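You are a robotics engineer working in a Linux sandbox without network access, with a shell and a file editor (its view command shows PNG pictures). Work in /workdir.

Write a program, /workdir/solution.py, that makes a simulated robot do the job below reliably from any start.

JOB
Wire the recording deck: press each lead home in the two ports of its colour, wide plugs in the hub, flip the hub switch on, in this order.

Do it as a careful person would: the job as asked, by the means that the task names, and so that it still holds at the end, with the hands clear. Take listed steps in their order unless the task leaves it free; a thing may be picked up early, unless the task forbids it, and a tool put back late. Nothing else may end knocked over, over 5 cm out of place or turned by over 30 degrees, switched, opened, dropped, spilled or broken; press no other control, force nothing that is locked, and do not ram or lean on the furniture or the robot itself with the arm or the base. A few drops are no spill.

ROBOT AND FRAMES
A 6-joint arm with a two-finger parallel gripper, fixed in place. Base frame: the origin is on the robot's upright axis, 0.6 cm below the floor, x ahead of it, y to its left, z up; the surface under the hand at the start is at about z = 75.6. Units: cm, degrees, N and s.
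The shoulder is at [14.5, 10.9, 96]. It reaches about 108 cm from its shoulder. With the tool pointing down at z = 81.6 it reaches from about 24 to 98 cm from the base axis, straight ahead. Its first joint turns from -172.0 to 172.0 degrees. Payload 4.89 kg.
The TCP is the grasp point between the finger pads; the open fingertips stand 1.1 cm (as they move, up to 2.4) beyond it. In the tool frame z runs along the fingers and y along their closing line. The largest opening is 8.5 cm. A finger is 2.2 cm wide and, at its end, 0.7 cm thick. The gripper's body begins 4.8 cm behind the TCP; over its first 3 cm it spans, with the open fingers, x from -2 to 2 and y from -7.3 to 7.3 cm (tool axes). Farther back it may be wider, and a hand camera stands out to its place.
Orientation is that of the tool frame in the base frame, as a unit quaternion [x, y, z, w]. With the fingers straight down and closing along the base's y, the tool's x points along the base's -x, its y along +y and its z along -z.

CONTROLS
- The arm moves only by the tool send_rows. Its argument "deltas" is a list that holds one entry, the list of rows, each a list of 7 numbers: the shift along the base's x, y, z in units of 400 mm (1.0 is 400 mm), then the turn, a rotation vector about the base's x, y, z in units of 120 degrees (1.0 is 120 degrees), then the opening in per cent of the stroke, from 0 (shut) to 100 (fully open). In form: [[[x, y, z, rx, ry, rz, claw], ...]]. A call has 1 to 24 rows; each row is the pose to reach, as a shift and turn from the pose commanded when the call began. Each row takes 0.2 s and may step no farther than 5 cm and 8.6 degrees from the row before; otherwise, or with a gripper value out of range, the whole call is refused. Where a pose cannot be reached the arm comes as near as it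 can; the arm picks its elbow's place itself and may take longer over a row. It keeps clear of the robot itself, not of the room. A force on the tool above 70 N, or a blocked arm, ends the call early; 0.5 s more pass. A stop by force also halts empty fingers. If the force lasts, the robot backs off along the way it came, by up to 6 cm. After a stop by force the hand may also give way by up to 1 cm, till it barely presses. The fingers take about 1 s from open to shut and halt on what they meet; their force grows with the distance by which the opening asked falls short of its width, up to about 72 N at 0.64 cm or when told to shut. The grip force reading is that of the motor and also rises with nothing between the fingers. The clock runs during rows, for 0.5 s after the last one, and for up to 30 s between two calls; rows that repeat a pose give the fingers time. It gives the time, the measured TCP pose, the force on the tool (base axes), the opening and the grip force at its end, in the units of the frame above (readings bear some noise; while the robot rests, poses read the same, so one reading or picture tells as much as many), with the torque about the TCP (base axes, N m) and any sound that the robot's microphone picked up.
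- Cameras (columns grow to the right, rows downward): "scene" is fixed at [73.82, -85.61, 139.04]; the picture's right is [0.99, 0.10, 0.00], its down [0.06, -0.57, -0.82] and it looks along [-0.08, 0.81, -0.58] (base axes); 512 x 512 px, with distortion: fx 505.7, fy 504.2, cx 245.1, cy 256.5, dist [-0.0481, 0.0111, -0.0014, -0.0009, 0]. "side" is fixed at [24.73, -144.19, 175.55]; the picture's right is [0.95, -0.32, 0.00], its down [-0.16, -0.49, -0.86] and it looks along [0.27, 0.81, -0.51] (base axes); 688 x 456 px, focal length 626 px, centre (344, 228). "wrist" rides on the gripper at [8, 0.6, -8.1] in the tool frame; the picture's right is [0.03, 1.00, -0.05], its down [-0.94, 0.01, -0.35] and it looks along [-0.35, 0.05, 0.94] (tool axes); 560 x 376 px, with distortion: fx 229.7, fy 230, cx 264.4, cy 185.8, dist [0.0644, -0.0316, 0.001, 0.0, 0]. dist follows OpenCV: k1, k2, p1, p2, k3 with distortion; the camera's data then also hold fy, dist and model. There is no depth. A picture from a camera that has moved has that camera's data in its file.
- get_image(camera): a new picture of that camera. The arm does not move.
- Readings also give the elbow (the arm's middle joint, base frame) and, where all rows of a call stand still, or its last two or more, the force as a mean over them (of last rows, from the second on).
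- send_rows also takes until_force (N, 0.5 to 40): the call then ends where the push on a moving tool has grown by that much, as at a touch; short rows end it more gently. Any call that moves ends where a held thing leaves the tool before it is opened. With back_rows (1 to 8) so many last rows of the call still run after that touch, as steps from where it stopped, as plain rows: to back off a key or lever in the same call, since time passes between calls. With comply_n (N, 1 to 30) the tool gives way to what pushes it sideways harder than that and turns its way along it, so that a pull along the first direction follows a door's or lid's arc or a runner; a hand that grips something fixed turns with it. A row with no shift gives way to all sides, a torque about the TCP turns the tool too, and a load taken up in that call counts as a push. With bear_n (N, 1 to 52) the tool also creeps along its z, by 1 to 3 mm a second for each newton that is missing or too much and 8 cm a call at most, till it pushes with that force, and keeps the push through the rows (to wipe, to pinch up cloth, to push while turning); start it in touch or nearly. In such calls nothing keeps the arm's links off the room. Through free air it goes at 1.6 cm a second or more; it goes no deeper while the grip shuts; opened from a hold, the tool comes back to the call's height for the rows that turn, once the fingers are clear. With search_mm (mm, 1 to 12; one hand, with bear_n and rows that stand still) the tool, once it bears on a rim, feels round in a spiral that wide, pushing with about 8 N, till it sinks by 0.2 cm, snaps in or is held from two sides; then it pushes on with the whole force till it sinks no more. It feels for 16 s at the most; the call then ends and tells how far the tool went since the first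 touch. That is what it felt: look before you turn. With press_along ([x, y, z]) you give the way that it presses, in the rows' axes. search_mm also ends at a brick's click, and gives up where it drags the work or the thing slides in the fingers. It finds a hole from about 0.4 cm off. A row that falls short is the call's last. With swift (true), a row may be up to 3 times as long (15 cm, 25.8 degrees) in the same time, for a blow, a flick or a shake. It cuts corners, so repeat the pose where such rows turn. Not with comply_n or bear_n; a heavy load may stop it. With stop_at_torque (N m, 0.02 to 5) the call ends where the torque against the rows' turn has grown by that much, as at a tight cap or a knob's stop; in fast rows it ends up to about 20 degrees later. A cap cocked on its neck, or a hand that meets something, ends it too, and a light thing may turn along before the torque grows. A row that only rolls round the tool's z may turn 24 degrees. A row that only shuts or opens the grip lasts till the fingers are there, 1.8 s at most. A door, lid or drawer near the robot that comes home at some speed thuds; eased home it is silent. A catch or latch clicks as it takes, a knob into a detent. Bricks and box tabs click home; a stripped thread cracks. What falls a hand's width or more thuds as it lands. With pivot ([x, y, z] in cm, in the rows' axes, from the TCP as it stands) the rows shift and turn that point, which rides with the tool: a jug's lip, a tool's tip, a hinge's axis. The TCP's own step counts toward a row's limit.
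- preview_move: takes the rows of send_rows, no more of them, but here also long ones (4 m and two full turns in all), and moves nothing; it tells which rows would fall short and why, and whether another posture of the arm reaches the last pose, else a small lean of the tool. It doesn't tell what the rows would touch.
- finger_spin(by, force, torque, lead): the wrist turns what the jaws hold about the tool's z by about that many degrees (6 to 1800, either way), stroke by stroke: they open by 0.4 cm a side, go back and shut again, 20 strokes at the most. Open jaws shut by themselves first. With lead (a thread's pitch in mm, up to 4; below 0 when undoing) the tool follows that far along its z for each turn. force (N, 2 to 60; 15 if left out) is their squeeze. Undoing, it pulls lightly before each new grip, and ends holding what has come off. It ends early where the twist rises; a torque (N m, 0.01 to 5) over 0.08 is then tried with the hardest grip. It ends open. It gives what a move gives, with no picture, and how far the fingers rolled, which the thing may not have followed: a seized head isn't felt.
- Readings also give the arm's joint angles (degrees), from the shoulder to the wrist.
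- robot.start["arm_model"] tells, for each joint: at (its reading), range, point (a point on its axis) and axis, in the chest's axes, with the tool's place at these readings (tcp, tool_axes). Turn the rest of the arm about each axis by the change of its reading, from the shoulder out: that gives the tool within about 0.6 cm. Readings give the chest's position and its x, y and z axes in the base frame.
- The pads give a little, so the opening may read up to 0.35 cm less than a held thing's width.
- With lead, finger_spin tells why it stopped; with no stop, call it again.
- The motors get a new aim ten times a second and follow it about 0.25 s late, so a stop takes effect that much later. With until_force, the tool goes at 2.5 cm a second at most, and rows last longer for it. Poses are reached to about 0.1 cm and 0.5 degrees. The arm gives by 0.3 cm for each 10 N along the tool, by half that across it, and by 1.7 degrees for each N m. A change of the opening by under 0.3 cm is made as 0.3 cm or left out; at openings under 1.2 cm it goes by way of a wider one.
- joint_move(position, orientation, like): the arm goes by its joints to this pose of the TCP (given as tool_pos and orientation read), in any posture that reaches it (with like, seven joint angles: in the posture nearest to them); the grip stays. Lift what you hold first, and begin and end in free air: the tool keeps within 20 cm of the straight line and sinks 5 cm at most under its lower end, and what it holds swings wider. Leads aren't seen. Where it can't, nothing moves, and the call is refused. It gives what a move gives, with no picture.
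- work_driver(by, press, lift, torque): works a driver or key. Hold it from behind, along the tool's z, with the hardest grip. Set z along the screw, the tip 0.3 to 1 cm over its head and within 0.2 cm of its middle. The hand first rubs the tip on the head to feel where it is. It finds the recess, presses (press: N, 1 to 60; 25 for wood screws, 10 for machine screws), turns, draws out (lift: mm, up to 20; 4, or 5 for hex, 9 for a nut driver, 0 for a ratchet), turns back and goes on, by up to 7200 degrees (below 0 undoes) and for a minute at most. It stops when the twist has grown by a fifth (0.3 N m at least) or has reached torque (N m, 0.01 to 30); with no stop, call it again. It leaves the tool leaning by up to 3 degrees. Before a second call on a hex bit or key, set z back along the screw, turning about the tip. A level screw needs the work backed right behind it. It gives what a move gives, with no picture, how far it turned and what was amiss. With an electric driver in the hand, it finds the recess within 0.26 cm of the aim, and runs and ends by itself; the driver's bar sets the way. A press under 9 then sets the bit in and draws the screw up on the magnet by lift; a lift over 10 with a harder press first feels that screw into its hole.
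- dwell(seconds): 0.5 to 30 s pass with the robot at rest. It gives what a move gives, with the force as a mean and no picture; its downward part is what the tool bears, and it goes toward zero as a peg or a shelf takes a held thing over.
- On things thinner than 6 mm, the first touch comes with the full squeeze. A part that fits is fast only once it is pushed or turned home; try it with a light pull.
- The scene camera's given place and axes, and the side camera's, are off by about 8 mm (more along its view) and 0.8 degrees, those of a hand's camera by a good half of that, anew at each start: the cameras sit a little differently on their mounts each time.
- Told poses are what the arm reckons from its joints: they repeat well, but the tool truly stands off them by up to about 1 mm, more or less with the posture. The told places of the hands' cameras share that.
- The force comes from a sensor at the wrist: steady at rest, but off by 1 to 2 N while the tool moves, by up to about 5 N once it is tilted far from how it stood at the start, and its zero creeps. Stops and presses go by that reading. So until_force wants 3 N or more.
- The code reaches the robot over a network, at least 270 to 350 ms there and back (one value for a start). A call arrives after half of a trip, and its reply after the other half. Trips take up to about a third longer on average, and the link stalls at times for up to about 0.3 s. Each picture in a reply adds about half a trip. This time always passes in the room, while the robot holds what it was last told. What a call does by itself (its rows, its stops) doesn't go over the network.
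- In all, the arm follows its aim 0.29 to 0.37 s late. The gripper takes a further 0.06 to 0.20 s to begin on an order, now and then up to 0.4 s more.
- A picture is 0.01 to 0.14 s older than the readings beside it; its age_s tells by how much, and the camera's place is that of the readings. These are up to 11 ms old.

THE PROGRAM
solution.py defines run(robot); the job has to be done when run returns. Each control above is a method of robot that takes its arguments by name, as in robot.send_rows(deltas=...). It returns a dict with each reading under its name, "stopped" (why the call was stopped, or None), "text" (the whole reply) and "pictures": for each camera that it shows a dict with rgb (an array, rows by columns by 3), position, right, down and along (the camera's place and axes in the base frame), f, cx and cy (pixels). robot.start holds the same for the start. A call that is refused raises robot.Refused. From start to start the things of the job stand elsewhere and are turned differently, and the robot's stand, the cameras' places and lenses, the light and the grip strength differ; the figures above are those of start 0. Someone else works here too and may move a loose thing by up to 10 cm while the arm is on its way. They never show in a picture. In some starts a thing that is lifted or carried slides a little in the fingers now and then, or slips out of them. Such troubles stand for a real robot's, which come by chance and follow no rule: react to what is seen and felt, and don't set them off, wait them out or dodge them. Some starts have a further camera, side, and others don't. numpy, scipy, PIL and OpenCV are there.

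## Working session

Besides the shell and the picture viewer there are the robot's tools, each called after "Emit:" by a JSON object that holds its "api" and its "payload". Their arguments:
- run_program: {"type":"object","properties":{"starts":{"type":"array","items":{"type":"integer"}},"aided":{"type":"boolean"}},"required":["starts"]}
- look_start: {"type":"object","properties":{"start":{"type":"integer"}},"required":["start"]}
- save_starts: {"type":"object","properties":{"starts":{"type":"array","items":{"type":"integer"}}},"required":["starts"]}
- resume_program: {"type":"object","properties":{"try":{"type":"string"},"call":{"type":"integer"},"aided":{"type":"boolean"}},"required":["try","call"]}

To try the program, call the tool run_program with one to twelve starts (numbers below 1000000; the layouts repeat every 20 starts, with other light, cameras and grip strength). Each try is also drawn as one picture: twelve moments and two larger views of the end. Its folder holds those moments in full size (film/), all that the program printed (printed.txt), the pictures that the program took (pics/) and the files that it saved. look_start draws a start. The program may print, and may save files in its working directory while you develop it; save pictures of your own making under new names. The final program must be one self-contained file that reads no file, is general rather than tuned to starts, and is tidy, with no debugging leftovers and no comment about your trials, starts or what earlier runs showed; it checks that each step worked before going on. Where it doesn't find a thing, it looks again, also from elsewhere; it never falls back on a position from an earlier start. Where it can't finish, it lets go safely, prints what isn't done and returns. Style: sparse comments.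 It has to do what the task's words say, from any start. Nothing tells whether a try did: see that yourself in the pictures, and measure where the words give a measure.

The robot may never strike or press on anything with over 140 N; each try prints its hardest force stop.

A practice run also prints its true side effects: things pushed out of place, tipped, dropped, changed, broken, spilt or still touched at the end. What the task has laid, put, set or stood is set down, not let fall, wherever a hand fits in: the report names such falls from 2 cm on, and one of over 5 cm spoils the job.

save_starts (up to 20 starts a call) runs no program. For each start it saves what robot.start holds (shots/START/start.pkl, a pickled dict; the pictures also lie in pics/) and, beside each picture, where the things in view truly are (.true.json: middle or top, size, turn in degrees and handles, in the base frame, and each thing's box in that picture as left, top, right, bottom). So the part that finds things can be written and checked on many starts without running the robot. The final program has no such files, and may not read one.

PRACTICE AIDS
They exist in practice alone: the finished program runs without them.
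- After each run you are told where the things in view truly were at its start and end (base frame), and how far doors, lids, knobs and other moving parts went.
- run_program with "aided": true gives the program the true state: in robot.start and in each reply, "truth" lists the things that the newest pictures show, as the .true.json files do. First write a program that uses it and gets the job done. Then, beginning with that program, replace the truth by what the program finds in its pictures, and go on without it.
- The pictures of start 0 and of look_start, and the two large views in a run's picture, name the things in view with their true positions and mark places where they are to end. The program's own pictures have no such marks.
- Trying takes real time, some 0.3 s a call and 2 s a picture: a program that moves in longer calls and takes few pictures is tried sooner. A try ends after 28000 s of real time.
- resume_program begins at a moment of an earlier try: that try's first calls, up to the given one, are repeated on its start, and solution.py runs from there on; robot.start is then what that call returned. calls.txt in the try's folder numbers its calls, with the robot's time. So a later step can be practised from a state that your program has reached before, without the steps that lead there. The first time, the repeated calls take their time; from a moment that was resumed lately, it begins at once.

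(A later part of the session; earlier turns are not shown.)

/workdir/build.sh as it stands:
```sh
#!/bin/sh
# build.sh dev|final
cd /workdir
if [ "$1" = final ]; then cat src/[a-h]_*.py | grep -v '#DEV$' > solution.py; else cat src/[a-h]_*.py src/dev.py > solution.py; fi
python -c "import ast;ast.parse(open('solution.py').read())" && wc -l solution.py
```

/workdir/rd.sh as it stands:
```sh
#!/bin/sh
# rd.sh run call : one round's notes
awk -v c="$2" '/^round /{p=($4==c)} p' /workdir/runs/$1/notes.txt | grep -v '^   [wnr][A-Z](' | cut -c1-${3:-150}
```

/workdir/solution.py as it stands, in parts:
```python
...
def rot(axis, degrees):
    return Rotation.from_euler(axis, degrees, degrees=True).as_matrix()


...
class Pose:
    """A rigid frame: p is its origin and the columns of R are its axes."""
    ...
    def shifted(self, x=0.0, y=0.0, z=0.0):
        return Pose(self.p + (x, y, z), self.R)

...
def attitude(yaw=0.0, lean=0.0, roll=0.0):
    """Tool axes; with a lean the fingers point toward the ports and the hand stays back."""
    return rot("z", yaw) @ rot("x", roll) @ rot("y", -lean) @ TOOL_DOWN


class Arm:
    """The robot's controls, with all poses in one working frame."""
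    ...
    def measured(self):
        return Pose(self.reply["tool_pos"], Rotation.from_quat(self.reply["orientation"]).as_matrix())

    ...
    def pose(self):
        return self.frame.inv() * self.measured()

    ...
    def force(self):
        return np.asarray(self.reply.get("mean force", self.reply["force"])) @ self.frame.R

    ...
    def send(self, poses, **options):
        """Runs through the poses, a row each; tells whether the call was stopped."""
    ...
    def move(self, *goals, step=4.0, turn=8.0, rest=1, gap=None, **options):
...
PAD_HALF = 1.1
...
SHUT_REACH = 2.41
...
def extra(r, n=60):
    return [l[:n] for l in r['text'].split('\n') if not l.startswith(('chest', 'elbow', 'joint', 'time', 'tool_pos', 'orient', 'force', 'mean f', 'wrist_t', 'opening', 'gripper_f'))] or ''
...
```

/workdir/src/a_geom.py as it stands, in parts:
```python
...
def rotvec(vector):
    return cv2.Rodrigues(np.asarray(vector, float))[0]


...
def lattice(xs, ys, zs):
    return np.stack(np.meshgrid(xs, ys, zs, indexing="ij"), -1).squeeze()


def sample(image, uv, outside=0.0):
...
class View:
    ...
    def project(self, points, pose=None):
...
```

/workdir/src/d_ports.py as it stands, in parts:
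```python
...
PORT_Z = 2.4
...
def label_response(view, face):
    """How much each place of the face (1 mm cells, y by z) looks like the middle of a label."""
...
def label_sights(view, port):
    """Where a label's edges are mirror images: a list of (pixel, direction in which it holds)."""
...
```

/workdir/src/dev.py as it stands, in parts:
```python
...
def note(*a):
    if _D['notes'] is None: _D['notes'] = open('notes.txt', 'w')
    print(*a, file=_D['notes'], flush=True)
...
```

View /workdir/tmp/a.png

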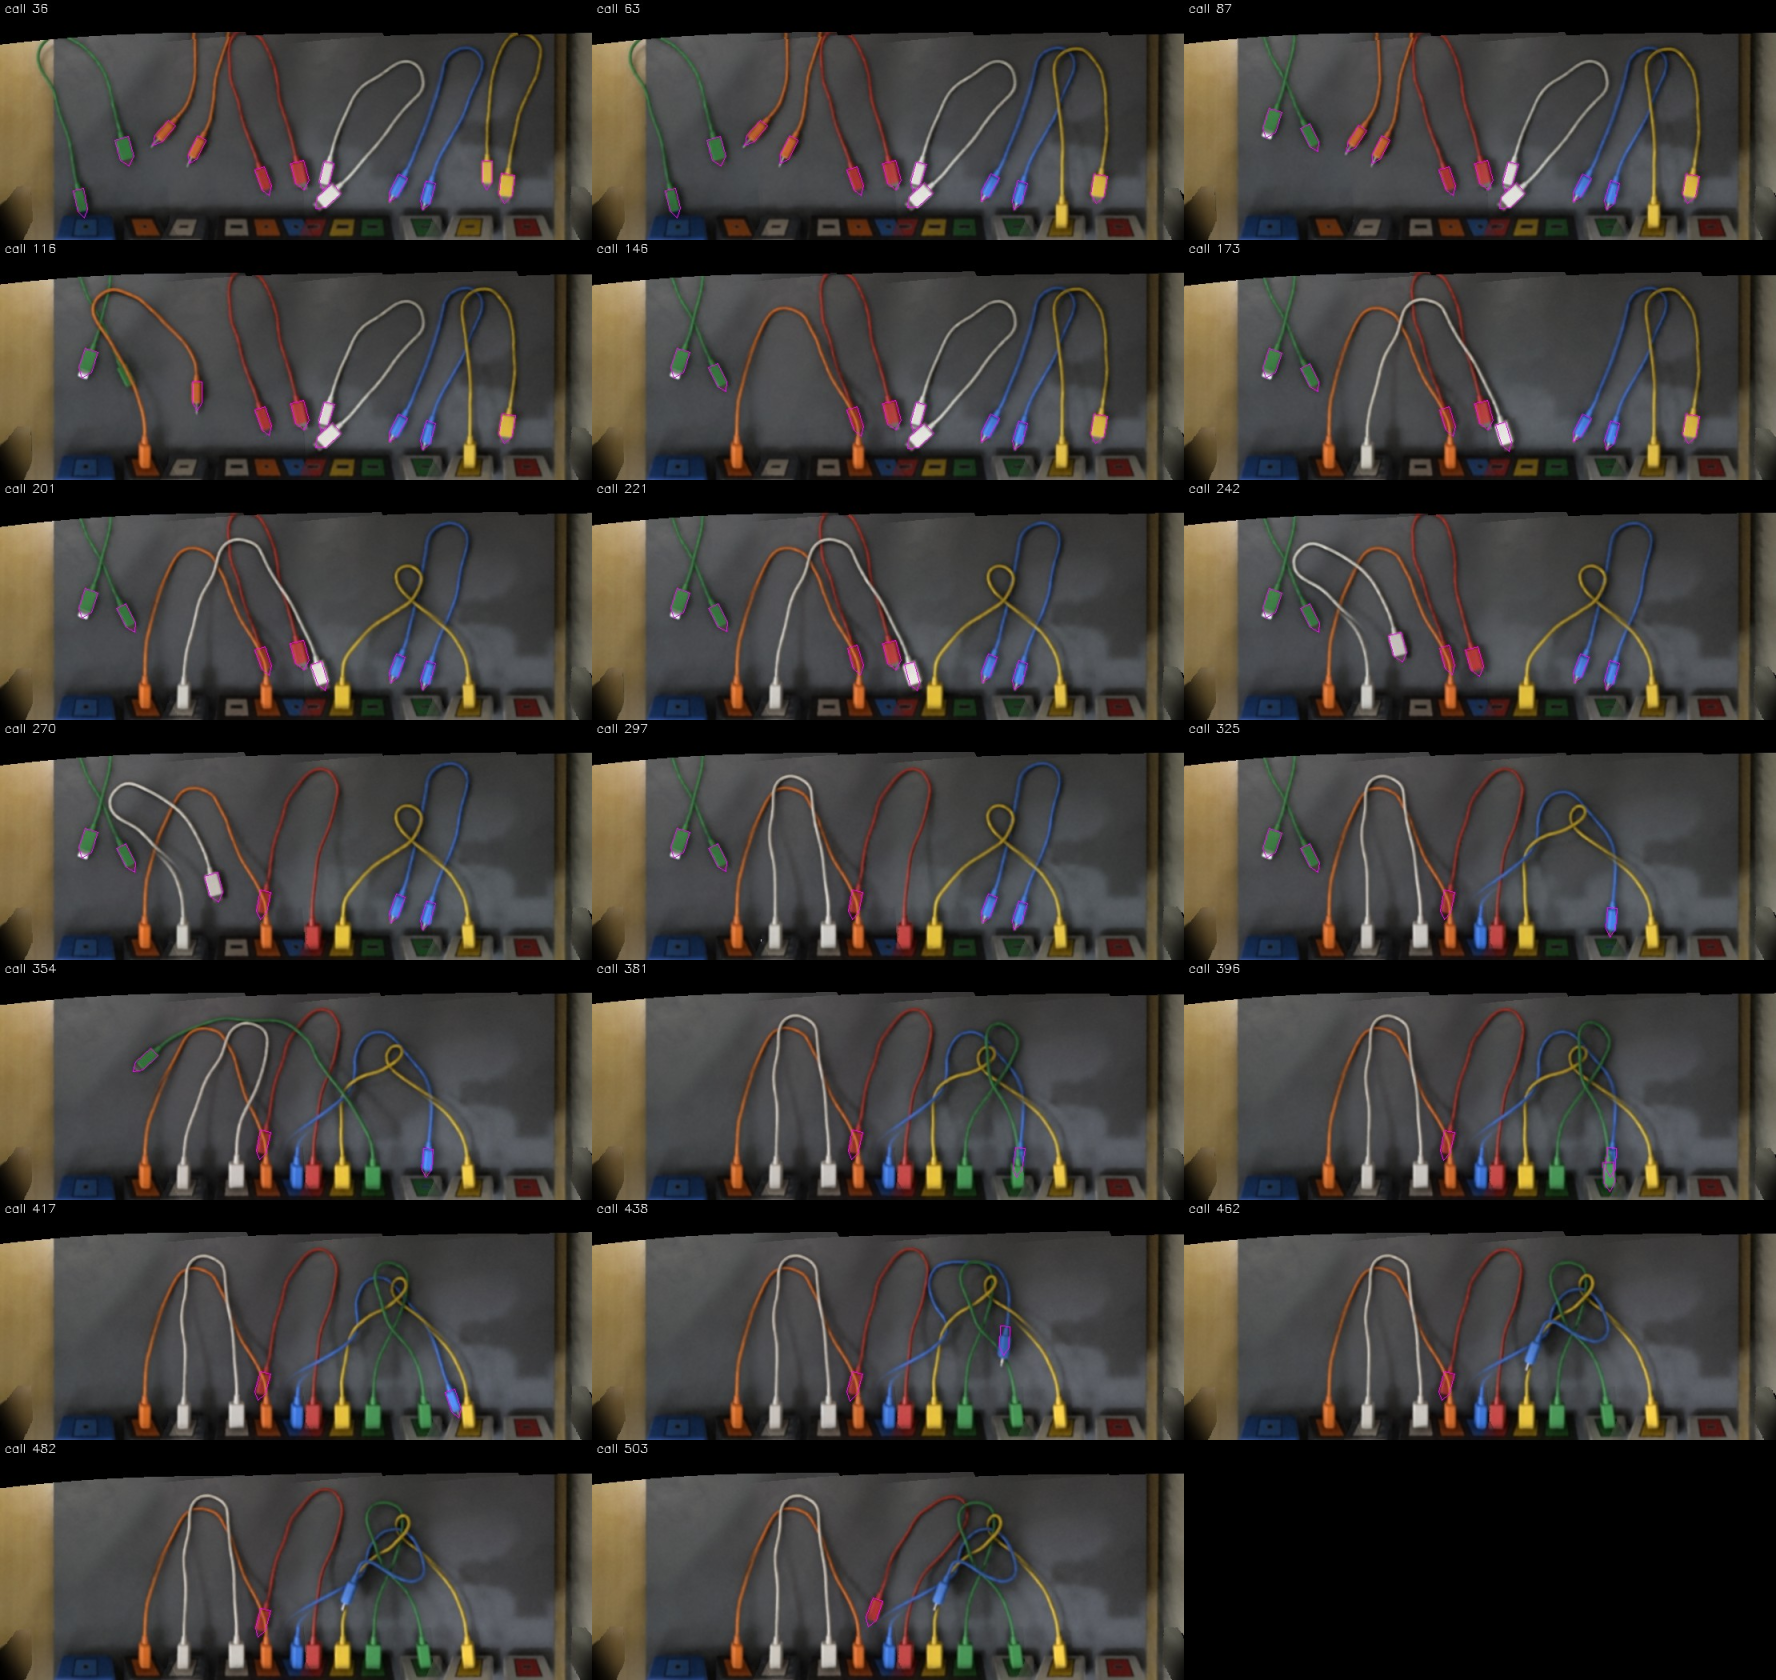

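View /workdir/tmp/b.png

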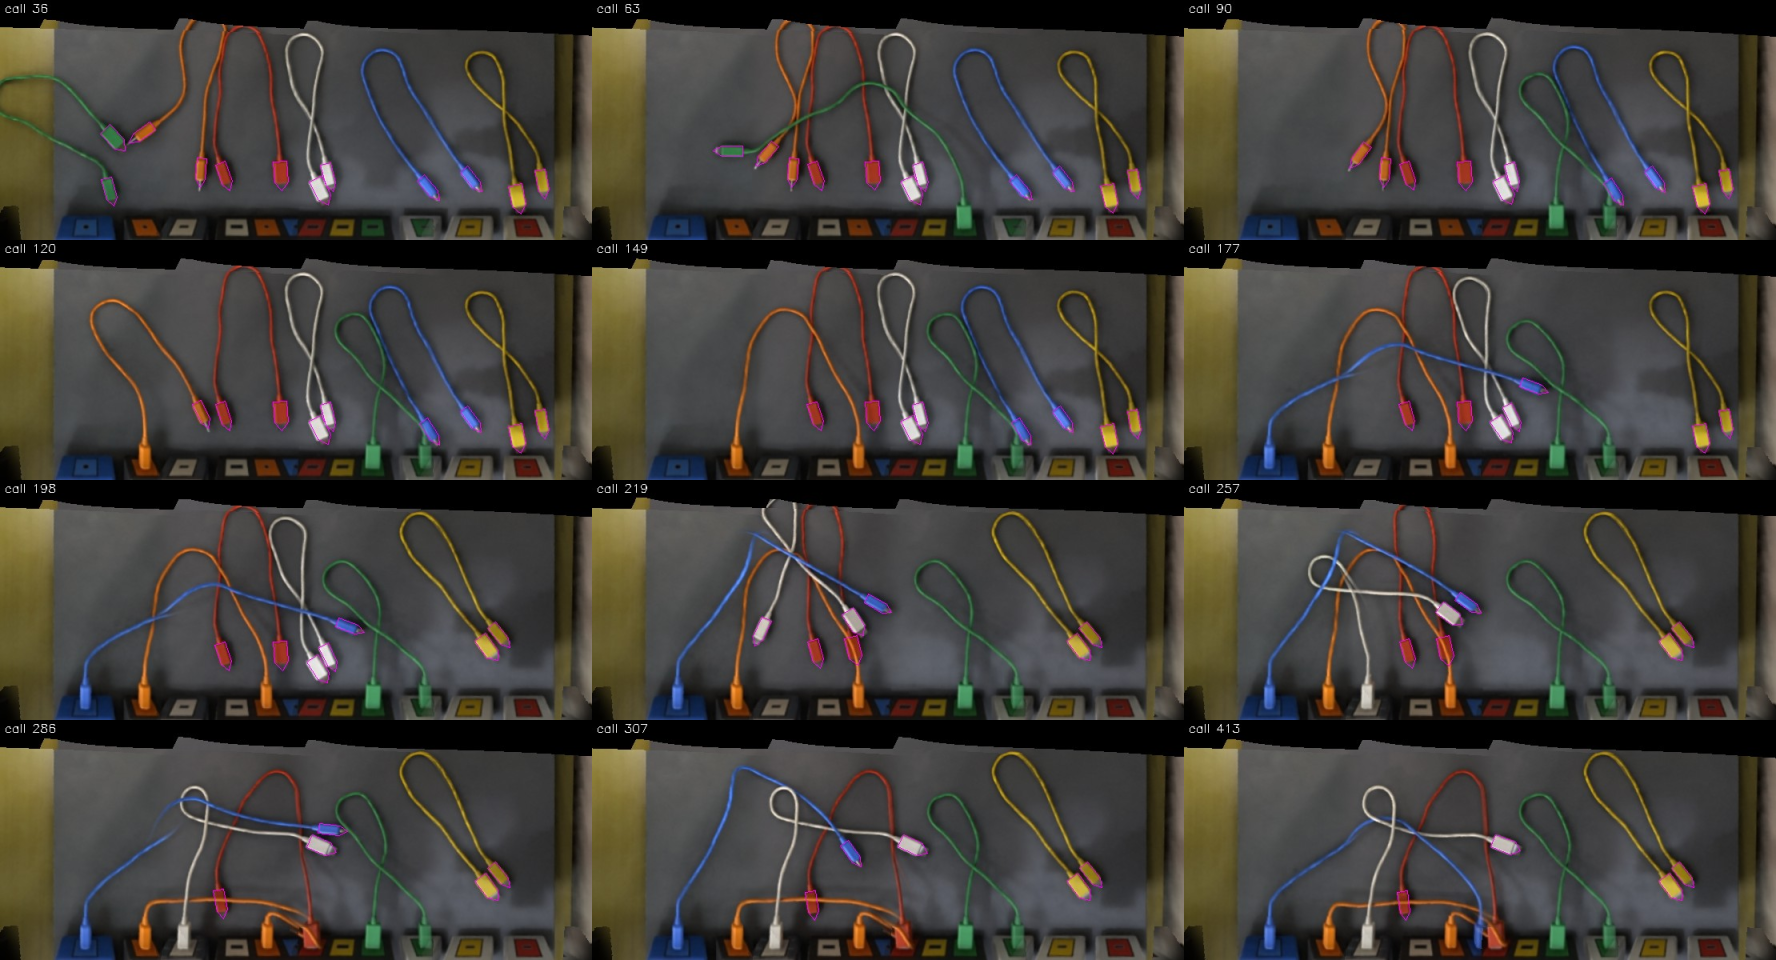

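```bash
cd /workdir && cat pf.py; ./rd.sh 007_start0 65 | head -24; python - <<'E'
import re,glob
for d in sorted(glob.glob('/workdir/runs/007*'),key=lambda d:int(d.split('start')[-1])):
    t=open(d+'/notes.txt').read(); out=[]
    for r in re.split(r'\nround ',t)[1:]:
        m=re.search(r'-> (\w+) (\w+) to (\S+)',r)
        if not m: continue
        r0=r.split('search')[0]
        P=re.findall(r'\n      (\S+) \[(.*?)\] \[(.*?)\]',r0)
        if not P: continue
        F=[-float(p[2].split()[0]) for p in P]; X=[float(p[1].split()[0]) for p in P]
        out.append(f"{m[1][0]}{m[2][0].upper()}{float(m[3]):.0f}:{max(F):.0f}{'+' if 'snap' in r0 else '!'}{X[-1]:.1f}")
    print(d[-7:],' '.join(out))
E
sed -n 70,82p runs/007_start0/calls.txt | cut -c1-150
```

```text
import sys,glob,re
for d in sorted(glob.glob(f'/workdir/runs/{sys.argv[1]}*'),key=lambda d:int(d.split('start')[-1])):
    t=open(d+'/notes.txt').read(); print(d[-7:],'grip',re.findall(r'shut \S+ (\S+)',t)[:3]); n=0
    for r in re.split(r'\nround ',t)[1:]:
        m=re.search(r'-> (\w+) (\w+) to (\S+)',r)
        rows=re.findall(r'\n      (\S+) \[(.*?)\] \[(.*?)\](.*)',r.split('search')[0])
        if m and rows and n<int(sys.argv[2]):
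            n+=1; print('  ',m[1][0]+m[2][0].upper(),m[3],' '.join(f"{float(p.split()[0]):.2f}:{-float(f.split()[0]):.0f}"+('*' if 'snap' in e else '') for a,p,f,e in rows if -float(f.split()[0])>1.5),'Fz',rows[-1][2].split()[2])
round 1 call 65 t 120 seated 1
   seat orange -20.5 [ 0.1  -0.03 -0.01] 0.75 0.5
  -> narrow yellow to 21.0
   close [ 0.   -0.01  0.  ] -1 0.86
   grasp cost 0.27 firm True body True gap 2.04 [-0.45 -0.15  0.22] skew -0 lean 8 z 0.45 true [-0.21  0.13  0.01] 0 tilt 90
   landed [0.04 0.02 0.14] 
   shut 1.28 71.7 
   carried [-0.26  0.34 -0.25] 1.28 
   held [ 0.1  -0.01  0.  ] pitch 2.0 score 0.70 true [-0.25  0.13  0.1 ] -0 tilt 90
      -0.65 [-0.64  0.02 -0.11] [-0.36 -0.22 -0.91] 1.28 
      -0.30 [-0.45  0.07 -0.1 ] [-3.69 -0.35  0.4 ] 1.28 
      0.05 [-0.25  0.09 -0.07] [-9.31 -1.13  1.39] 1.28 
      0.40 [ 0.08  0.06 -0.08] [-10.84  -1.14   0.67] 1.28 
      0.75 [ 0.39  0.05 -0.06] [-11.48  -1.75   1.18] 1.28 
      1.10 [ 0.78  0.04 -0.06] [-11.92  -0.99   1.32] 1.28 
      1.45 [ 1.1   0.05 -0.07] [-12.32  -1.17   1.5 ] 1.28 
   held [-0.02 -0.   -0.  ] pitch -2.6 score 0.70 true [-0.15  0.14  0.06] -1 tilt 92
   search [1.13 0.09 0.05] [-6.35 -0.2   0.09] 1.28 ['the tool went since the first touch: [0.32, -0.05, 0.05]', 'stopped in row 3: it sank and bears 
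      1.23 [ 1.09 -0.03 -0.05] [-3.19 -1.76 -1.37] 1.28 
   aside [-8. 21.] 1
   carried [-0.21 -0.25 -0.15] 1.28 
   FAILED
_start0 rO-20:14+0.1 nY21:12!1.1 nY21:12!1.1 rO-5:12+0.8 nW-14:10+0.5 wW-8:13+0.7 wY5:1!0.8 wY5:1!0.8 wY5:1!0.9 wR2:2!0.9
_start1 rO-20:15+-0.0 nY21:10+0.1 nW-14:11+0.1 wG8:15+0.1 rB-27:12+1.0 nG14:14+0.4 rB-2:11+0.6 wY5:15!0.9 wY5:9!0.9 wW-8:1!0.9 wW-8:1!0.9 wW-8:1!0.9
_start2 rO-5:16+-0.0 rO-20:17+-0.1 nW-14:15+0.0 wW-8:16!-1.3 nG14:16!-0.9 rB-27:14!-0.5 nY21:16!-0.9 nY21:17!-1.0 rB-27:22!-1.4 nY21:14!-0.9
_start3 wG8:9+-0.1 nG14:9+0.1 rO-20:12+0.1 rB-27:10+-0.1 nY21:10+0.1 rB-2:32!0.0 wY5:13+-0.2 nR28:27+0.7 rO-5:12+0.3
_start5 nY21:15+0.0 rO-20:16+-0.0 rO-5:19+0.1 nW-14:14+0.1 wY5:15+0.0 wR2:14+0.1 wW-8:12+-0.1 rB-2:16+0.1 wG8:24+0.2 nG14:12+0.1
_start6 rO-20:15+-0.0 wW-8:16+0.1 wG8:14+0.1 rO-5:18+0.1 nW-14:13+0.1 rB-27:15+0.1 nG14:30!-0.1 nY21:12+0.1 wY5:15!-0.9 rB-2:15+0.1
_start8 wG8:16+0.1 nG14:12+0.1 rB-27:16+0.1 nY21:10+0.1 nR28:21!0.9 rB-2:19+0.3 rO-20:19+0.1 rO-5:16+0.2 nW-14:10+0.2 wW-8:25!1.0 wR2:-1!0.9
start10 wG8:8+0.0 nG14:10+0.1 rO-20:18+0.1 rO-5:12+0.0 rB-27:9+0.1 nW-14:30!-0.2 wR2:30+0.0 rB-2:25+0.1 wW-8:13+0.1
70 131.9 s send_rows
71 134.1 s send_rows
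72 136.3 s send_rows
73 139.2 s send_rows
74 142.2 s send_rows
75 142.6 s get_image
76 147.1 s send_rows
77 149.1 s send_rows
78 150.9 s send_rows
79 152.7 s send_rows
80 154.5 s send_rows
81 156.3 s send_rows
82 158.1 s send_rows
```

```bash
cd /workdir && cat > src/x2.py <<'E'

def _run(robot):
    arm = Arm.__new__(Arm); arm.robot = robot; arm.reply = robot.start
    arm.frame = Pose((86.74, -17.97, 76.77), rot('z', -13.1)); arm.aim = arm.measured(); arm.gap = 0
    home = arm.pose.shifted(x=1.2)
    def go(x, z, **o):
        arm.move(home.shifted(x=x, z=z), step=0.2, rest=2, **o)
        print(f'{x:.2f} {z:.2f}', arm.pose.p - home.p, arm.force, np.array(arm.reply['wrist_torque']) @ arm.frame.R, arm.reply['opening'], extra(arm.reply))
        return 'snap' in str(arm.reply.get('heard'))
    for x, z in [(-0.65, 0), (-0.25, 0), (-0.1, 0), (-0.1, -0.2), (-0.1, -0.4), (0.1, -0.4), (0.3, -0.4), (0.5, -0.4), (0.7, -0.4), (0.7, -0.7), (0.9, -0.7), (1.1, -0.7), (1.3, -0.7), (1.5, -0.7)]:
        if go(x, z): break
    robot.get_image(camera='wrist')
E
./build.sh dev && cat src/x2.py >> solution.py
```

```text
1326 solution.py
```

Emit:
{"api": "resume_program", "payload": {"try": "007_start0", "call": 76, "aided": true}}

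```text
start 0: the program ran to its end; ended at 161 s after 8 calls; force stops 0; side effects: rd yellow b is still touched; picture: runs/008_start0/film.png
truly, at the start (base frame, cm): red lead middle [72.9, -19.7, 77.0]; wide red plug middle [82.7, -25.2, 77.2], turned -99.0 degrees; narrow red plug middle [78.8, -27.9, 77.2], turned -125.0 degrees; yellow lead middle [81.9, 14.6, 77.0]; wide yellow plug middle [90.8, 8.2, 77.2], turned -145.0 degrees; narrow yellow plug middle [88.7, 6.3, 77.2], turned -133.0 degrees; green lead middle [64.1, -41.5, 77.1]; wide green plug middle [71.7, -41.0, 77.2], turned -112.0 degrees; narrow green plug middle [75.8, -40.3, 77.3], turned -117.0 degrees; white lead middle [75.3, -12.3, 77.1]; wide white plug middle [85.7, -14.2, 77.2], turned -57.0 degrees; narrow white plug middle [85.0, -9.7, 77.2], turned -80.0 degrees; orange lead middle [69.0, -27.1, 77.1]; round orange plug middle [80.0, -30.7, 77.3], turned -110.0 degrees; round orange plug middle [77.8, -33.3, 77.3], turned -108.0 degrees; blue lead middle [73.6, -2.6, 77.0]
truly, at the end (base frame, cm): red lead middle [72.9, -19.7, 77.0]; wide red plug middle [82.7, -25.2, 77.2], turned -100.0 degrees; narrow red plug middle [78.9, -27.9, 77.2], turned -125.0 degrees; yellow lead middle [79.9, 7.7, 77.4]; wide yellow plug middle [90.5, 8.2, 77.2], turned -117.0 degrees; narrow yellow plug middle [90.2, 2.9, 79.1], turned -103.0 degrees; green lead middle [64.1, -41.5, 77.1]; wide green plug middle [71.7, -41.0, 77.2], turned -112.0 degrees; narrow green plug middle [75.8, -40.3, 77.3], turned -117.0 degrees; white lead middle [75.3, -12.3, 77.1]; wide white plug middle [85.7, -14.2, 77.2], turned -58.0 degrees; narrow white plug middle [85.0, -9.7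, 77.2], turned -81.0 degrees; orange lead middle [70.0, -33.7, 77.5]; round orange plug middle [80.8, -30.4, 77.3], turned -78.0 degrees; round orange plug middle [81.2, -37.6, 79.2], turned -103.0 degrees; blue lead middle [73.6, -2.7, 77.0]
-0.65 0.00 [-0.63  0.05 -0.08] [-0.36 -0.22 -0.92] [ 0.06  0.01 -0.01] 1.28 
-0.25 0.00 [-0.42  0.07 -0.08] [-4.68 -0.08  0.51] [ 0.04 -0.01 -0.01] 1.28 
-0.10 0.00 [-0.34  0.07 -0.07] [-7.74 -0.7   1.27] [ 0.01  0.09 -0.04] 1.28 
-0.10 -0.20 [-0.32  0.06 -0.09] [-8.53 -0.54  3.89] [ 0.01 -0.01 -0.03] 1.28 
-0.10 -0.40 [-0.32  0.06 -0.1 ] [-8.98 -0.45  6.  ] [-0.01 -0.02 -0.04] 1.28 
0.10 -0.40 [-0.2   0.06 -0.08] [-12.79  -1.96   7.39] [-0.02 -0.   -0.04] 1.28 
0.30 -0.40 [ 0.17  0.04 -0.09] [-9.55 -0.66  6.87] [-0.05 -0.11 -0.03] 1.28 ['heard: snap']
```

```bash
cd /workdir && python - <<'E'
s=open('src/x2.py').read()
a=s.index('    for x, z in'); b=s.index("    robot.get_image")
s=s[:a]+'''    for x, z in [(-0.65, 0), (-0.25, 0), (-0.1, 0), (-0.1, -0.6), (-0.1, -1.2), (0.0, -1.2), (0.1, -1.2), (0.2, -1.2), (0.3, -1.2), (0.4, -1.2), (0.5, -1.2), (0.7, -1.2), (1.0, -1.2), (1.3, -1.2), (1.3, -0.6), (1.6, -0.6), (1.6, 0), (1.9, 0), (1.9, -2), (2.3, -2), (2.7, -2), (3.0, -2)]:
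        go(x, z)
'''+s[b:]
open('src/x2.py','w').write(s)
E
./build.sh dev && cat src/x2.py >> solution.py
```

```text
1326 solution.py
```

Emit:
{"api": "resume_program", "payload": {"try": "007_start0", "call": 76, "aided": true}}

```text
start 0: the program ran to its end; ended at 190 s after 23 calls; force stops 0; side effects: rd yellow b is still touched; picture: runs/009_start0/film.png
truly, at the start (base frame, cm): red lead middle [72.9, -19.7, 77.0]; wide red plug middle [82.7, -25.2, 77.2], turned -99.0 degrees; narrow red plug middle [78.8, -27.9, 77.2], turned -125.0 degrees; yellow lead middle [81.9, 14.6, 77.0]; wide yellow plug middle [90.8, 8.2, 77.2], turned -145.0 degrees; narrow yellow plug middle [88.7, 6.3, 77.2], turned -133.0 degrees; green lead middle [64.1, -41.5, 77.1]; wide green plug middle [71.7, -41.0, 77.2], turned -112.0 degrees; narrow green plug middle [75.8, -40.3, 77.3], turned -117.0 degrees; white lead middle [75.3, -12.3, 77.1]; wide white plug middle [85.7, -14.2, 77.2], turned -57.0 degrees; narrow white plug middle [85.0, -9.7, 77.2], turned -80.0 degrees; orange lead middle [69.0, -27.1, 77.1]; round orange plug middle [80.0, -30.7, 77.3], turned -110.0 degrees; round orange plug middle [77.8, -33.3, 77.3], turned -108.0 degrees; blue lead middle [73.6, -2.6, 77.0]
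truly, at the end (base frame, cm): red lead middle [74.0, -19.5, 77.0]; wide red plug middle [83.7, -25.3, 77.2], turned -103.0 degrees; narrow red plug middle [79.9, -28.0, 77.2], turned -130.0 degrees; yellow lead middle [82.2, 6.9, 77.0]; wide yellow plug middle [93.0, 7.7, 77.2], turned -113.0 degrees; narrow yellow plug middle [92.4, 2.5, 78.2], turned -104.0 degrees; green lead middle [64.4, -41.0, 77.1]; wide green plug middle [72.1, -40.7, 77.2], turned -115.0 degrees; narrow green plug middle [76.1, -40.0, 77.3], turned -115.0 degrees; white lead middle [76.5, -12.2, 77.1]; wide white plug middle [87.2, -14.4, 77.2], turned -66.0 degrees; narrow white plug middle [86.3, -9.9, 77.2], turned -83.0 degrees; orange lead middle [70.8, -33.6, 77.5]; round orange plug middle [81.7, -30.4, 77.3], turned -78.0 degrees; round orange plug middle [81.8, -37.6, 79.2], turned -106.0 degrees; blue lead middle [75.4, -2.4, 77.0]
-0.65 0.00 [-0.63  0.05 -0.08] [-0.36 -0.22 -0.92] [ 0.06  0.01 -0.01] 1.28 
-0.25 0.00 [-0.42  0.07 -0.08] [-4.68 -0.08  0.51] [ 0.04 -0.01 -0.01] 1.28 
-0.10 0.00 [-0.34  0.07 -0.07] [-7.74 -0.7   1.27] [ 0.01  0.09 -0.04] 1.28 
-0.10 -0.60 [-0.27  0.06 -0.1 ] [-10.51  -0.58   9.2 ] [-0.06 -0.12 -0.05] 1.28 
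-0.10 -1.20 [-0.21  0.07 -0.36] [-9.27 -1.87 16.15] [-0.   -0.26 -0.06] 1.28 
0.00 -1.20 [-0.2   0.04 -0.41] [-12.31  -1.01  15.4 ] [-0.05 -0.24 -0.07] 1.28 
0.10 -1.20 [-0.19  0.04 -0.44] [-15.34  -1.86  14.77] [-0.06 -0.12 -0.06] 1.28 
0.20 -1.20 [-0.08  0.09 -0.54] [-15.56  -2.58  13.19] [-0.11 -0.14 -0.1 ] 1.28 
0.30 -1.20 [ 0.02  0.08 -0.62] [-14.69  -2.76  11.28] [ 0.03 -0.17 -0.09] 1.28 
0.40 -1.20 [ 0.03  0.08 -0.62] [-15.29  -2.32  10.7 ] [-0.1  -0.11 -0.13] 1.28 
0.50 -1.20 [ 0.24  0.08 -0.69] [-15.58  -3.    10.79] [-0.06 -0.1  -0.12] 1.28 
0.70 -1.20 [ 0.37  0.09 -0.69] [-14.16  -1.2   10.32] [-0.1  -0.09 -0.13] 1.28 
1.00 -1.20 [ 0.73  0.09 -0.78] [-14.29  -1.38   9.75] [-0.07 -0.05 -0.12] 1.28 
1.30 -1.20 [ 1.04  0.07 -0.79] [-13.26  -0.89   8.07] [-0.13 -0.   -0.14] 1.28 
1.30 -0.60 [ 1.05  0.06 -0.77] [-9.43 -1.02 -0.32] [-0.13  0.2  -0.09] 1.28 
1.60 -0.60 [ 1.34  0.08 -0.78] [-8.83 -0.65 -2.13] [-0.07  0.15 -0.07] 1.28 
1.60 0.00 [ 1.35  0.07 -0.77] [ -6.43  -0.47 -10.59] [-0.07  0.31 -0.04] 1.28 
1.90 0.00 [ 1.55  0.06 -0.76] [ -6.21   0.02 -10.23] [ 0.01  0.31 -0.02] 1.28 
1.90 -2.00 [ 1.67  0.1  -0.96] [-16.81  -2.2   19.63] [-0.2  -0.22 -0.12] 1.32 
2.30 -2.00 [ 1.94  0.1  -1.25] [-16.79  -1.86  15.02] [-0.07 -0.18 -0.12] 1.32 
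2.70 -2.00 [ 2.45  0.1  -1.49] [-13.28  -1.5   10.42] [-0.03 -0.14 -0.08] 1.32 
3.00 -2.00 [ 2.69  0.09 -1.53] [-14.66  -1.39  10.75] [-0.05 -0.17 -0.1 ] 1.32
```

```bash
cd /workdir && python - <<'E'
s=open('src/x2.py').read()
a=s.index('    for x, z in'); b=s.index("    robot.get_image")
s=s[:a]+'''    for x, z in [(-0.65, 0), (-0.25, 0), (-0.1, 0)]:
        go(x, z)
    def show(t): print(t, arm.pose((PAD_HALF, 0, SHUT_REACH)), arm.force, np.array(arm.reply['wrist_torque']) @ arm.frame.R, arm.reply['opening'], extra(arm.reply))
    y = arm.pose.p[1]
    def heel(x, z, lean): return Pose((x, y, z), attitude(0, lean)) * Pose((-PAD_HALF, 0, -SHUT_REACH))
    arm.move(arm.pose); arm.move(gap=1.9, rest=3); show('open')
    arm.move(heel(-5.1, 0.3, 18), step=0.5, turn=3); show('back')
    arm.move(gap=0.85, rest=4); show('narrow')
    arm.move(heel(-4.0, 0.3, 18), step=0.1, until_force=4); show('touch')
    x = arm.pose((PAD_HALF, 0, SHUT_REACH))[0]
    for z in (0, -0.3, -0.6): arm.move(heel(x, z, 18), step=0.2, rest=2); show(z)
    for lean in (15, 12, 9, 6, 3, 0, -3): arm.move(heel(x, -0.6, lean), turn=2, rest=2); show(lean)
'''+s[b:]
open('src/x2.py','w').write(s)
E
./build.sh dev && cat src/x2.py >> solution.py
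```

```text
1326 solution.py
```

Emit:
{"api": "resume_program", "payload": {"try": "007_start0", "call": 76, "aided": true}}

```text
start 0: the program ran to its end; ended at 182 s after 19 calls; force stops 0; side effects: rd yellow b is still touched; picture: runs/010_start0/film.png
truly, at the start (base frame, cm): red lead middle [72.9, -19.7, 77.0]; wide red plug middle [82.7, -25.2, 77.2], turned -99.0 degrees; narrow red plug middle [78.8, -27.9, 77.2], turned -125.0 degrees; yellow lead middle [81.9, 14.6, 77.0]; wide yellow plug middle [90.8, 8.2, 77.2], turned -145.0 degrees; narrow yellow plug middle [88.7, 6.3, 77.2], turned -133.0 degrees; green lead middle [64.1, -41.5, 77.1]; wide green plug middle [71.7, -41.0, 77.2], turned -112.0 degrees; narrow green plug middle [75.8, -40.3, 77.3], turned -117.0 degrees; white lead middle [75.3, -12.3, 77.1]; wide white plug middle [85.7, -14.2, 77.2], turned -57.0 degrees; narrow white plug middle [85.0, -9.7, 77.2], turned -80.0 degrees; orange lead middle [69.0, -27.1, 77.1]; round orange plug middle [80.0, -30.7, 77.3], turned -110.0 degrees; round orange plug middle [77.8, -33.3, 77.3], turned -108.0 degrees; blue lead middle [73.6, -2.6, 77.0]
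truly, at the end (base frame, cm): red lead middle [72.9, -19.7, 77.0]; wide red plug middle [82.7, -25.2, 77.2], turned -100.0 degrees; narrow red plug middle [78.8, -27.9, 77.2], turned -125.0 degrees; yellow lead middle [79.5, 8.2, 77.0]; wide yellow plug middle [90.3, 8.1, 77.2], turned -115.0 degrees; narrow yellow plug middle [89.5, 3.1, 77.2], turned -108.0 degrees; green lead middle [64.1, -41.5, 77.1]; wide green plug middle [71.7, -41.0, 77.2], turned -112.0 degrees; narrow green plug middle [75.8, -40.3, 77.3], turned -117.0 degrees; white lead middle [75.3, -12.3, 77.1]; wide white plug middle [85.7, -14.2, 77.2], turned -57.0 degrees; narrow white plug middle [85.0, -9.7, 77.2], turned -81.0 degrees; orange lead middle [70.0, -33.7, 77.5]; round orange plug middle [80.7, -30.4, 77.3], turned -78.0 degrees; round orange plug middle [81.2, -37.6, 79.2], turned -103.0 degrees; blue lead middle [73.6, -2.7, 77.0]
-0.65 0.00 [-0.63  0.05 -0.08] [-0.36 -0.22 -0.91] [ 0.03 -0.   -0.02] 1.28 
-0.25 0.00 [-0.42  0.07 -0.08] [-4.68 -0.07  0.51] [ 0.04 -0.01 -0.02] 1.28 
-0.10 0.00 [-0.34  0.07 -0.07] [-7.74 -0.7   1.27] [ 0.01  0.09 -0.04] 1.28 
open [-3.21 21.11  1.89] [-0.17 -0.11 -0.19] [ 0.03 -0.03 -0.01] 1.84 
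back [-5.06 21.13  0.3 ] [-0.02  0.1  -0.2 ] [-0.01 -0.03 -0.03] 1.84 
narrow [-5.07 21.14  0.31] [-0.26  0.32 -0.07] [ 0.04 -0.1  -0.01] 1.32 
touch [-4.51 21.11  0.3 ] [-0.8   0.33 -0.3 ] [-0.04 -0.09 -0.04] 1.32 ['stopped in row 9: the force on the tool changed by as much a']
0 [-4.51 21.12  0.3 ] [-1.77  0.45  5.27] [-0.09 -0.1  -0.04] 1.32 
-0.3 [-4.51 21.12  0.29] [-3.21  0.29 10.51] [-0.11 -0.1  -0.04] 1.32 
-0.6 [-4.5  21.11  0.29] [-4.84  0.12 15.69] [-0.17 -0.16 -0.05] 1.32 
15 [-4.51 21.13  0.35] [-8.16  0.63 19.09] [-0.13 -0.08 -0.02] 1.32 
12 [-4.55 21.09  0.42] [-7.64  0.22 18.9 ] [-0.11 -0.12 -0.04] 1.32 
9 [-4.58 21.09  0.48] [-9.05 -0.47 20.78] [-0.04 -0.1  -0.07] 1.32 
6 [-4.56 21.08  0.55] [-9.97 -1.69 21.72] [-0.06 -0.04 -0.16] 1.32 
3 [-4.51 21.16  0.86] [-8.9  -1.42 26.78] [-0.09 -0.06 -0.04] 0.88 ['stopped in row 4: the held thing left the tool; the commande']
0 [-4.48 21.14  0.86] [-9.01 -0.06 29.34] [-0.03  0.1  -0.02] 0.92 
-3 [-4.44 21.12  0.96] [-9.74 -0.81 32.67] [-0.11 -0.1  -0.02] 0.92
```

```bash
cd /workdir && python - <<'E'
s=open('src/x2.py').read()
a=s.index('    for x, z in'); b=s.index("    robot.get_image")
s=s[:a]+'''    x = -0.65
    for d in (0.8, 1.2, 1.8, 2.6, 3.6):
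        while True:
            go(x, 0)
            if -arm.force[0] > 3: break
            x += 0.2
        x = x + arm.force[0] / 20
        print('contact', x)
        go(x - 0.2, 0)
        arm.send([home.shifted(x=x + e) for e in (d, 0.5, 0.5)])
        print('JAB', d, arm.pose.p - home.p, arm.force, extra(arm.reply))
        if 'snap' in str(arm.reply.get('heard')): break
'''+s[b:]
open('src/x2.py','w').write(s)
E
./build.sh dev && cat src/x2.py >> solution.py
```

```text
1326 solution.py
```

Emit:
{"api": "resume_program", "payload": {"try": "007_start0", "call": 76, "aided": true}}

```text
start 0: the program ran to its end; ended at 173 s after 15 calls; force stops 0; side effects: rd yellow b is still touched; picture: runs/011_start0/film.png
truly, at the start (base frame, cm): red lead middle [72.9, -19.7, 77.0]; wide red plug middle [82.7, -25.2, 77.2], turned -99.0 degrees; narrow red plug middle [78.8, -27.9, 77.2], turned -125.0 degrees; yellow lead middle [81.9, 14.6, 77.0]; wide yellow plug middle [90.8, 8.2, 77.2], turned -145.0 degrees; narrow yellow plug middle [88.7, 6.3, 77.2], turned -133.0 degrees; green lead middle [64.1, -41.5, 77.1]; wide green plug middle [71.7, -41.0, 77.2], turned -112.0 degrees; narrow green plug middle [75.8, -40.3, 77.3], turned -117.0 degrees; white lead middle [75.3, -12.3, 77.1]; wide white plug middle [85.7, -14.2, 77.2], turned -57.0 degrees; narrow white plug middle [85.0, -9.7, 77.2], turned -80.0 degrees; orange lead middle [69.0, -27.1, 77.1]; round orange plug middle [80.0, -30.7, 77.3], turned -110.0 degrees; round orange plug middle [77.8, -33.3, 77.3], turned -108.0 degrees; blue lead middle [73.6, -2.6, 77.0]
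truly, at the end (base frame, cm): red lead middle [73.1, -19.7, 77.0]; wide red plug middle [82.9, -25.2, 77.2], turned -100.0 degrees; narrow red plug middle [79.0, -27.9, 77.2], turned -126.0 degrees; yellow lead middle [80.1, 7.2, 77.4]; wide yellow plug middle [90.9, 8.0, 77.2], turned -114.0 degrees; narrow yellow plug middle [90.4, 2.9, 79.1], turned -103.0 degrees; green lead middle [64.2, -41.4, 77.1]; wide green plug middle [71.8, -40.9, 77.2], turned -113.0 degrees; narrow green plug middle [75.8, -40.2, 77.3], turned -117.0 degrees; white lead middle [75.5, -12.2, 77.1]; wide white plug middle [86.0, -14.2, 77.2], turned -60.0 degrees; narrow white plug middle [85.2, -9.7, 77.2], turned -82.0 degrees; orange lead middle [70.1, -33.7, 77.5]; round orange plug middle [80.9, -30.4, 77.3], turned -78.0 degrees; round orange plug middle [81.3, -37.6, 79.2], turned -104.0 degrees; blue lead middle [73.9, -2.6, 77.0]
-0.65 0.00 [-0.63  0.05 -0.08] [-0.36 -0.22 -0.91] [ 0.03 -0.   -0.02] 1.28 
-0.45 0.00 [-0.47  0.07 -0.09] [-2.85  0.43 -0.02] [ 0.02 -0.01  0.  ] 1.28 
-0.25 0.00 [-0.4   0.05 -0.08] [-5.16 -0.04  0.94] [ 0.04 -0.    0.  ] 1.28 
contact -0.5082477426245033
-0.71 0.00 [-0.7   0.09 -0.08] [-0.14 -0.4  -0.58] [ 0.05 -0.02 -0.01] 1.28 
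JAB 0.8 [-0.18  0.06 -0.07] [-8.21 -0.88  1.1 ] 
-0.51 0.00 [-0.53  0.05 -0.07] [-0.08 -0.36 -1.91] [ 0.04  0.08 -0.02] 1.28 
-0.31 0.00 [-0.39  0.02 -0.08] [-3.43 -0.1  -0.45] [ 0.04 -0.   -0.02] 1.28 
contact -0.4795818495802371
-0.68 0.00 [-0.65  0.06 -0.02] [ 0.11 -0.03 -0.28] [ 0.    0.   -0.03] 1.28 
JAB 1.2 [ 0.    0.04 -0.08] [ 0.66  0.26 -1.  ] 
-0.48 0.00 [-0.45  0.03 -0.09] [-0.23 -0.11 -1.09] [-0.02  0.01 -0.02] 1.28 
-0.28 0.00 [-0.34 -0.02 -0.1 ] [-1.55  0.57  0.15] [-0.    0.02 -0.01] 1.28 
-0.08 0.00 [-0.22 -0.01 -0.08] [-4.87  0.4   0.48] [0.03 0.05 0.  ] 1.28 
contact -0.32291678437666227
-0.52 0.00 [-0.5  -0.   -0.05] [-0.16 -0.21 -0.49] [ 0.07 -0.05 -0.03] 1.28 
JAB 1.8 [ 0.38  0.03 -0.1 ] [ 7.82  0.38 -2.9 ] ['heard: snap']
```

```bash
cd /workdir && python - <<'E'
import re,glob
for d in sorted(glob.glob('/workdir/runs/007*'),key=lambda d:int(d.split('start')[-1])):
    t=open(d+'/notes.txt').read(); out=[]
    for r in re.split(r'\nround ',t)[1:]:
        m=re.search(r'-> (\w+) (\w+) to (\S+)',r)
        if not m: continue
        r0=r.split('search')[0]
        P=re.findall(r'\n      (\S+) \[(.*?)\] \[(.*?)\]',r0)
        if not P or 'snap' not in r0: continue
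        F=[-float(p[2].split()[0]) for p in P]; X=[float(p[1].split()[0]) for p in P]
        out.append(f"{m[1][0]}{m[2][0].upper()}:"+','.join(f'{f:.0f}' for f in F[:-1] if f>2)+f'|{F[-1]:.0f}')
    print(d[-7:],re.findall(r'shut \S+ (\S+)',t)[0],' '.join(sorted(out)))
E
```

```text
_start0 71.3 nW:4,10|9 rO:2,7,6,12|12 rO:3,4,8,14|12 wW:3,7,13|11
_start1 28.1 nG:2,7,14|13 nW:5,11|10 nY:5,10|9 rB:4,8,12,12,11|10 rB:5,11|10 rO:3,4,9,15|13 wG:4,10,15|15
_start2 46.4 nW:5,10|15 rO:3,6,9,17|16 rO:3,7,10,15|16
_start3 71.5 nG:4,8|9 nR:5,11,21,27,26,25|22 nY:4,9|10 rB:5,10|9 rO:3,6,9|12 rO:3,6,9|12 wG:3,9|9 wY:3,8,9|13
_start5 31.0 nG:5,12|12 nW:5,11|14 nY:6,12|15 rB:4,10,16|15 rO:3,6,9,16|16 rO:5,6,12,16|19 wG:5,8,13,17|24 wR:3,9,12|14 wW:4,10|12 wY:5,9,13|15
_start6 31.5 nW:6,10|13 nY:5,10|12 rB:4,10,15|15 rB:5,9,13|15 rO:5,9,14|15 rO:6,6,11,13|18 wG:4,9,12|14 wW:4,10,13|16
_start8 77.9 nG:2,9|12 nW:8|10 nY:5,10|10 rB:4,9,13|16 rB:6,12,16|19 rO:5,8,15|16 rO:6,6,13,16|19 wG:4,9,12|16
start10 42.9 nG:6,10|10 rB:4,7,14,22|25 rB:4,9|7 rO:5,6,12|12 rO:7,5,12,18|17 wG:3,8|6 wR:5,8,13,20|30 wW:3,8,6|13
```

```bash
cd /workdir && cat >> src/d_ports.py <<'E'


def deck_shift(views, places):
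    """How far the deck has slid from its frame, by the labels that should be at these places."""
    xs, ys = np.arange(-4.5, 4.6, 0.3), np.arange(-36, 36, 0.1)
    faces = [lattice(x, ys, PORT_Z + np.arange(-18, 19) / 10) for x in xs]
    likeness = np.float32([sum(np.nan_to_num(label_response(view, face))[:, 16:21].max(1) for view in views)
                           for face in faces])
    trials = lattice(np.arange(-4, 4.1, 0.2), np.arange(-3, 3.1, 0.2), np.arange(-0.12, 0.121, 0.006)).reshape(-1, 3)
    spots = np.stack([(trials[:, 1:2] + places[:, 1] - ys[0]) / 0.1,
                      (trials[:, :1] - trials[:, 2:] * places[:, 1] - xs[0]) / 0.3], -1)
    guess = trials[sample(likeness, spots).sum(1).argmax()]

    def moved(x):
        return Pose((*x[:2], 0), rotvec((0, 0, x[2])))

    sights = [(view, place, np.array(sight)) for view in views for place in places
              for sight in label_sights(view, moved(guess)(place))]

    def residuals(x):
        misses = [(view.project(moved(x)(place)) - sight[:2]) @ sight[2:] for view, place, sight in sights]
        return np.r_[np.array(misses) / 0.2, (x - guess) / (0.3, 0.3, 0.015)]

    x = least_squares(residuals, guess, loss="cauchy", x_scale="jac").x
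    note('  shift', guess * (1, 1, 27), x * (1, 1, 27), len(sights), (abs(residuals(x)[:-3]) < 2.5).sum()) #DEV
    return moved(x)
E
./build.sh dev; cat t7.py | head -30; grep -h '^frame' runs/007_start{0,5}/notes.txt; nproc
```

```text
1352 solution.py
from t2 import *
exec(open('solution.py').read())
import sys
_D['notes']=sys.stdout
ims=[]
for s in (0,3,9,11,12):
    L,V,F,ports,M=load(s)
    cs='blue orange white white orange blue red yellow green green yellow red'.split()
    y0=ports[3:9,1].mean()
    for v in V: v.pose=Pose(v.pose.p-(0,y0,0),v.pose.R)
    deck=Deck(Pose(F.p,F.R),[Port(c,LEADS[c][int(abs(p[1]-y0)>10.8)],p[1]-y0) for c,p in zip(cs,ports)])
    W=[mask_fixtures(read_colours(v),deck) for v in V[14:17]]
    P=find_plugs(W,deck.ports); t=time.time()
    j=Job(None,deck); c=j.choose(P,W); print(time.time()-t)
    cells = lattice(np.arange(-18, 1, .05), np.arange(-34, 34, .05), 0.5); tot = 0; wt = 1e-12
    for v in W:
        px = v.project(cells); q = cells - v.pose.p; w = (sample(v.clear, px) > .99) * (q[..., 2] ** 2 / (q ** 2).sum(-1)) ** 25
        tot = tot + sample(v.balanced, px) * w[..., None]; wt = wt + w[..., None]
    im = np.clip(tot / wt * 70, 0, 255).astype(np.uint8)
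    for p in P:
        port=[q for q in deck.ports if q.colour==p.colour and q.kind==p.kind][0]; O=[o for o in P if o is not p]
        g=plan_grasp(p,port,O,W,deck)
        if not g.tool: continue
        for sd in (1,-1):
            c = g.tool([(x, sd * (g.gap / 2 + y), SHUT_REACH) for x, y in ((-1.1, 0), (1.1, 0), (1.1, .72), (-1.1, .72))])
            cv2.polylines(im, [np.round((c[:, 1::-1] + (34, 18)) * 20).astype(np.int32)], True, ((0,255,255) if c[:,2].min()<.3 else (0,255,0)) if g.firm else (255,0,255))
        if not g.firm:
            q=(free_spots(p,port,O,W,deck)[0][1::-1]+(34,18))*20; cv2.line(im,tuple(q.astype(int).tolist()),tuple(((p.pose.p[1::-1]+(34,18))*20).astype(int).tolist()),(255,0,255))
    ims.append(im)
save(grid(ims,1),'a')
frame [ 86.74 -17.97  76.77] -13.1 [ 7.    0.6  -6.67] b-27.15 o-20.47 w-14.49 w-8.49 o-5.10 b-1.70 r1.70 y5.10 g8.49 g14.49 y21.00 r27.50
frame [75.24  1.41 75.51] -1.2 [ 7.2  -0.3  -8.34] b-27.20 o-20.51 w-14.50 w-8.50 o-5.11 b-1.70 r1.70 y5.10 g8.50 g14.50 y20.99 r27.49
2
```

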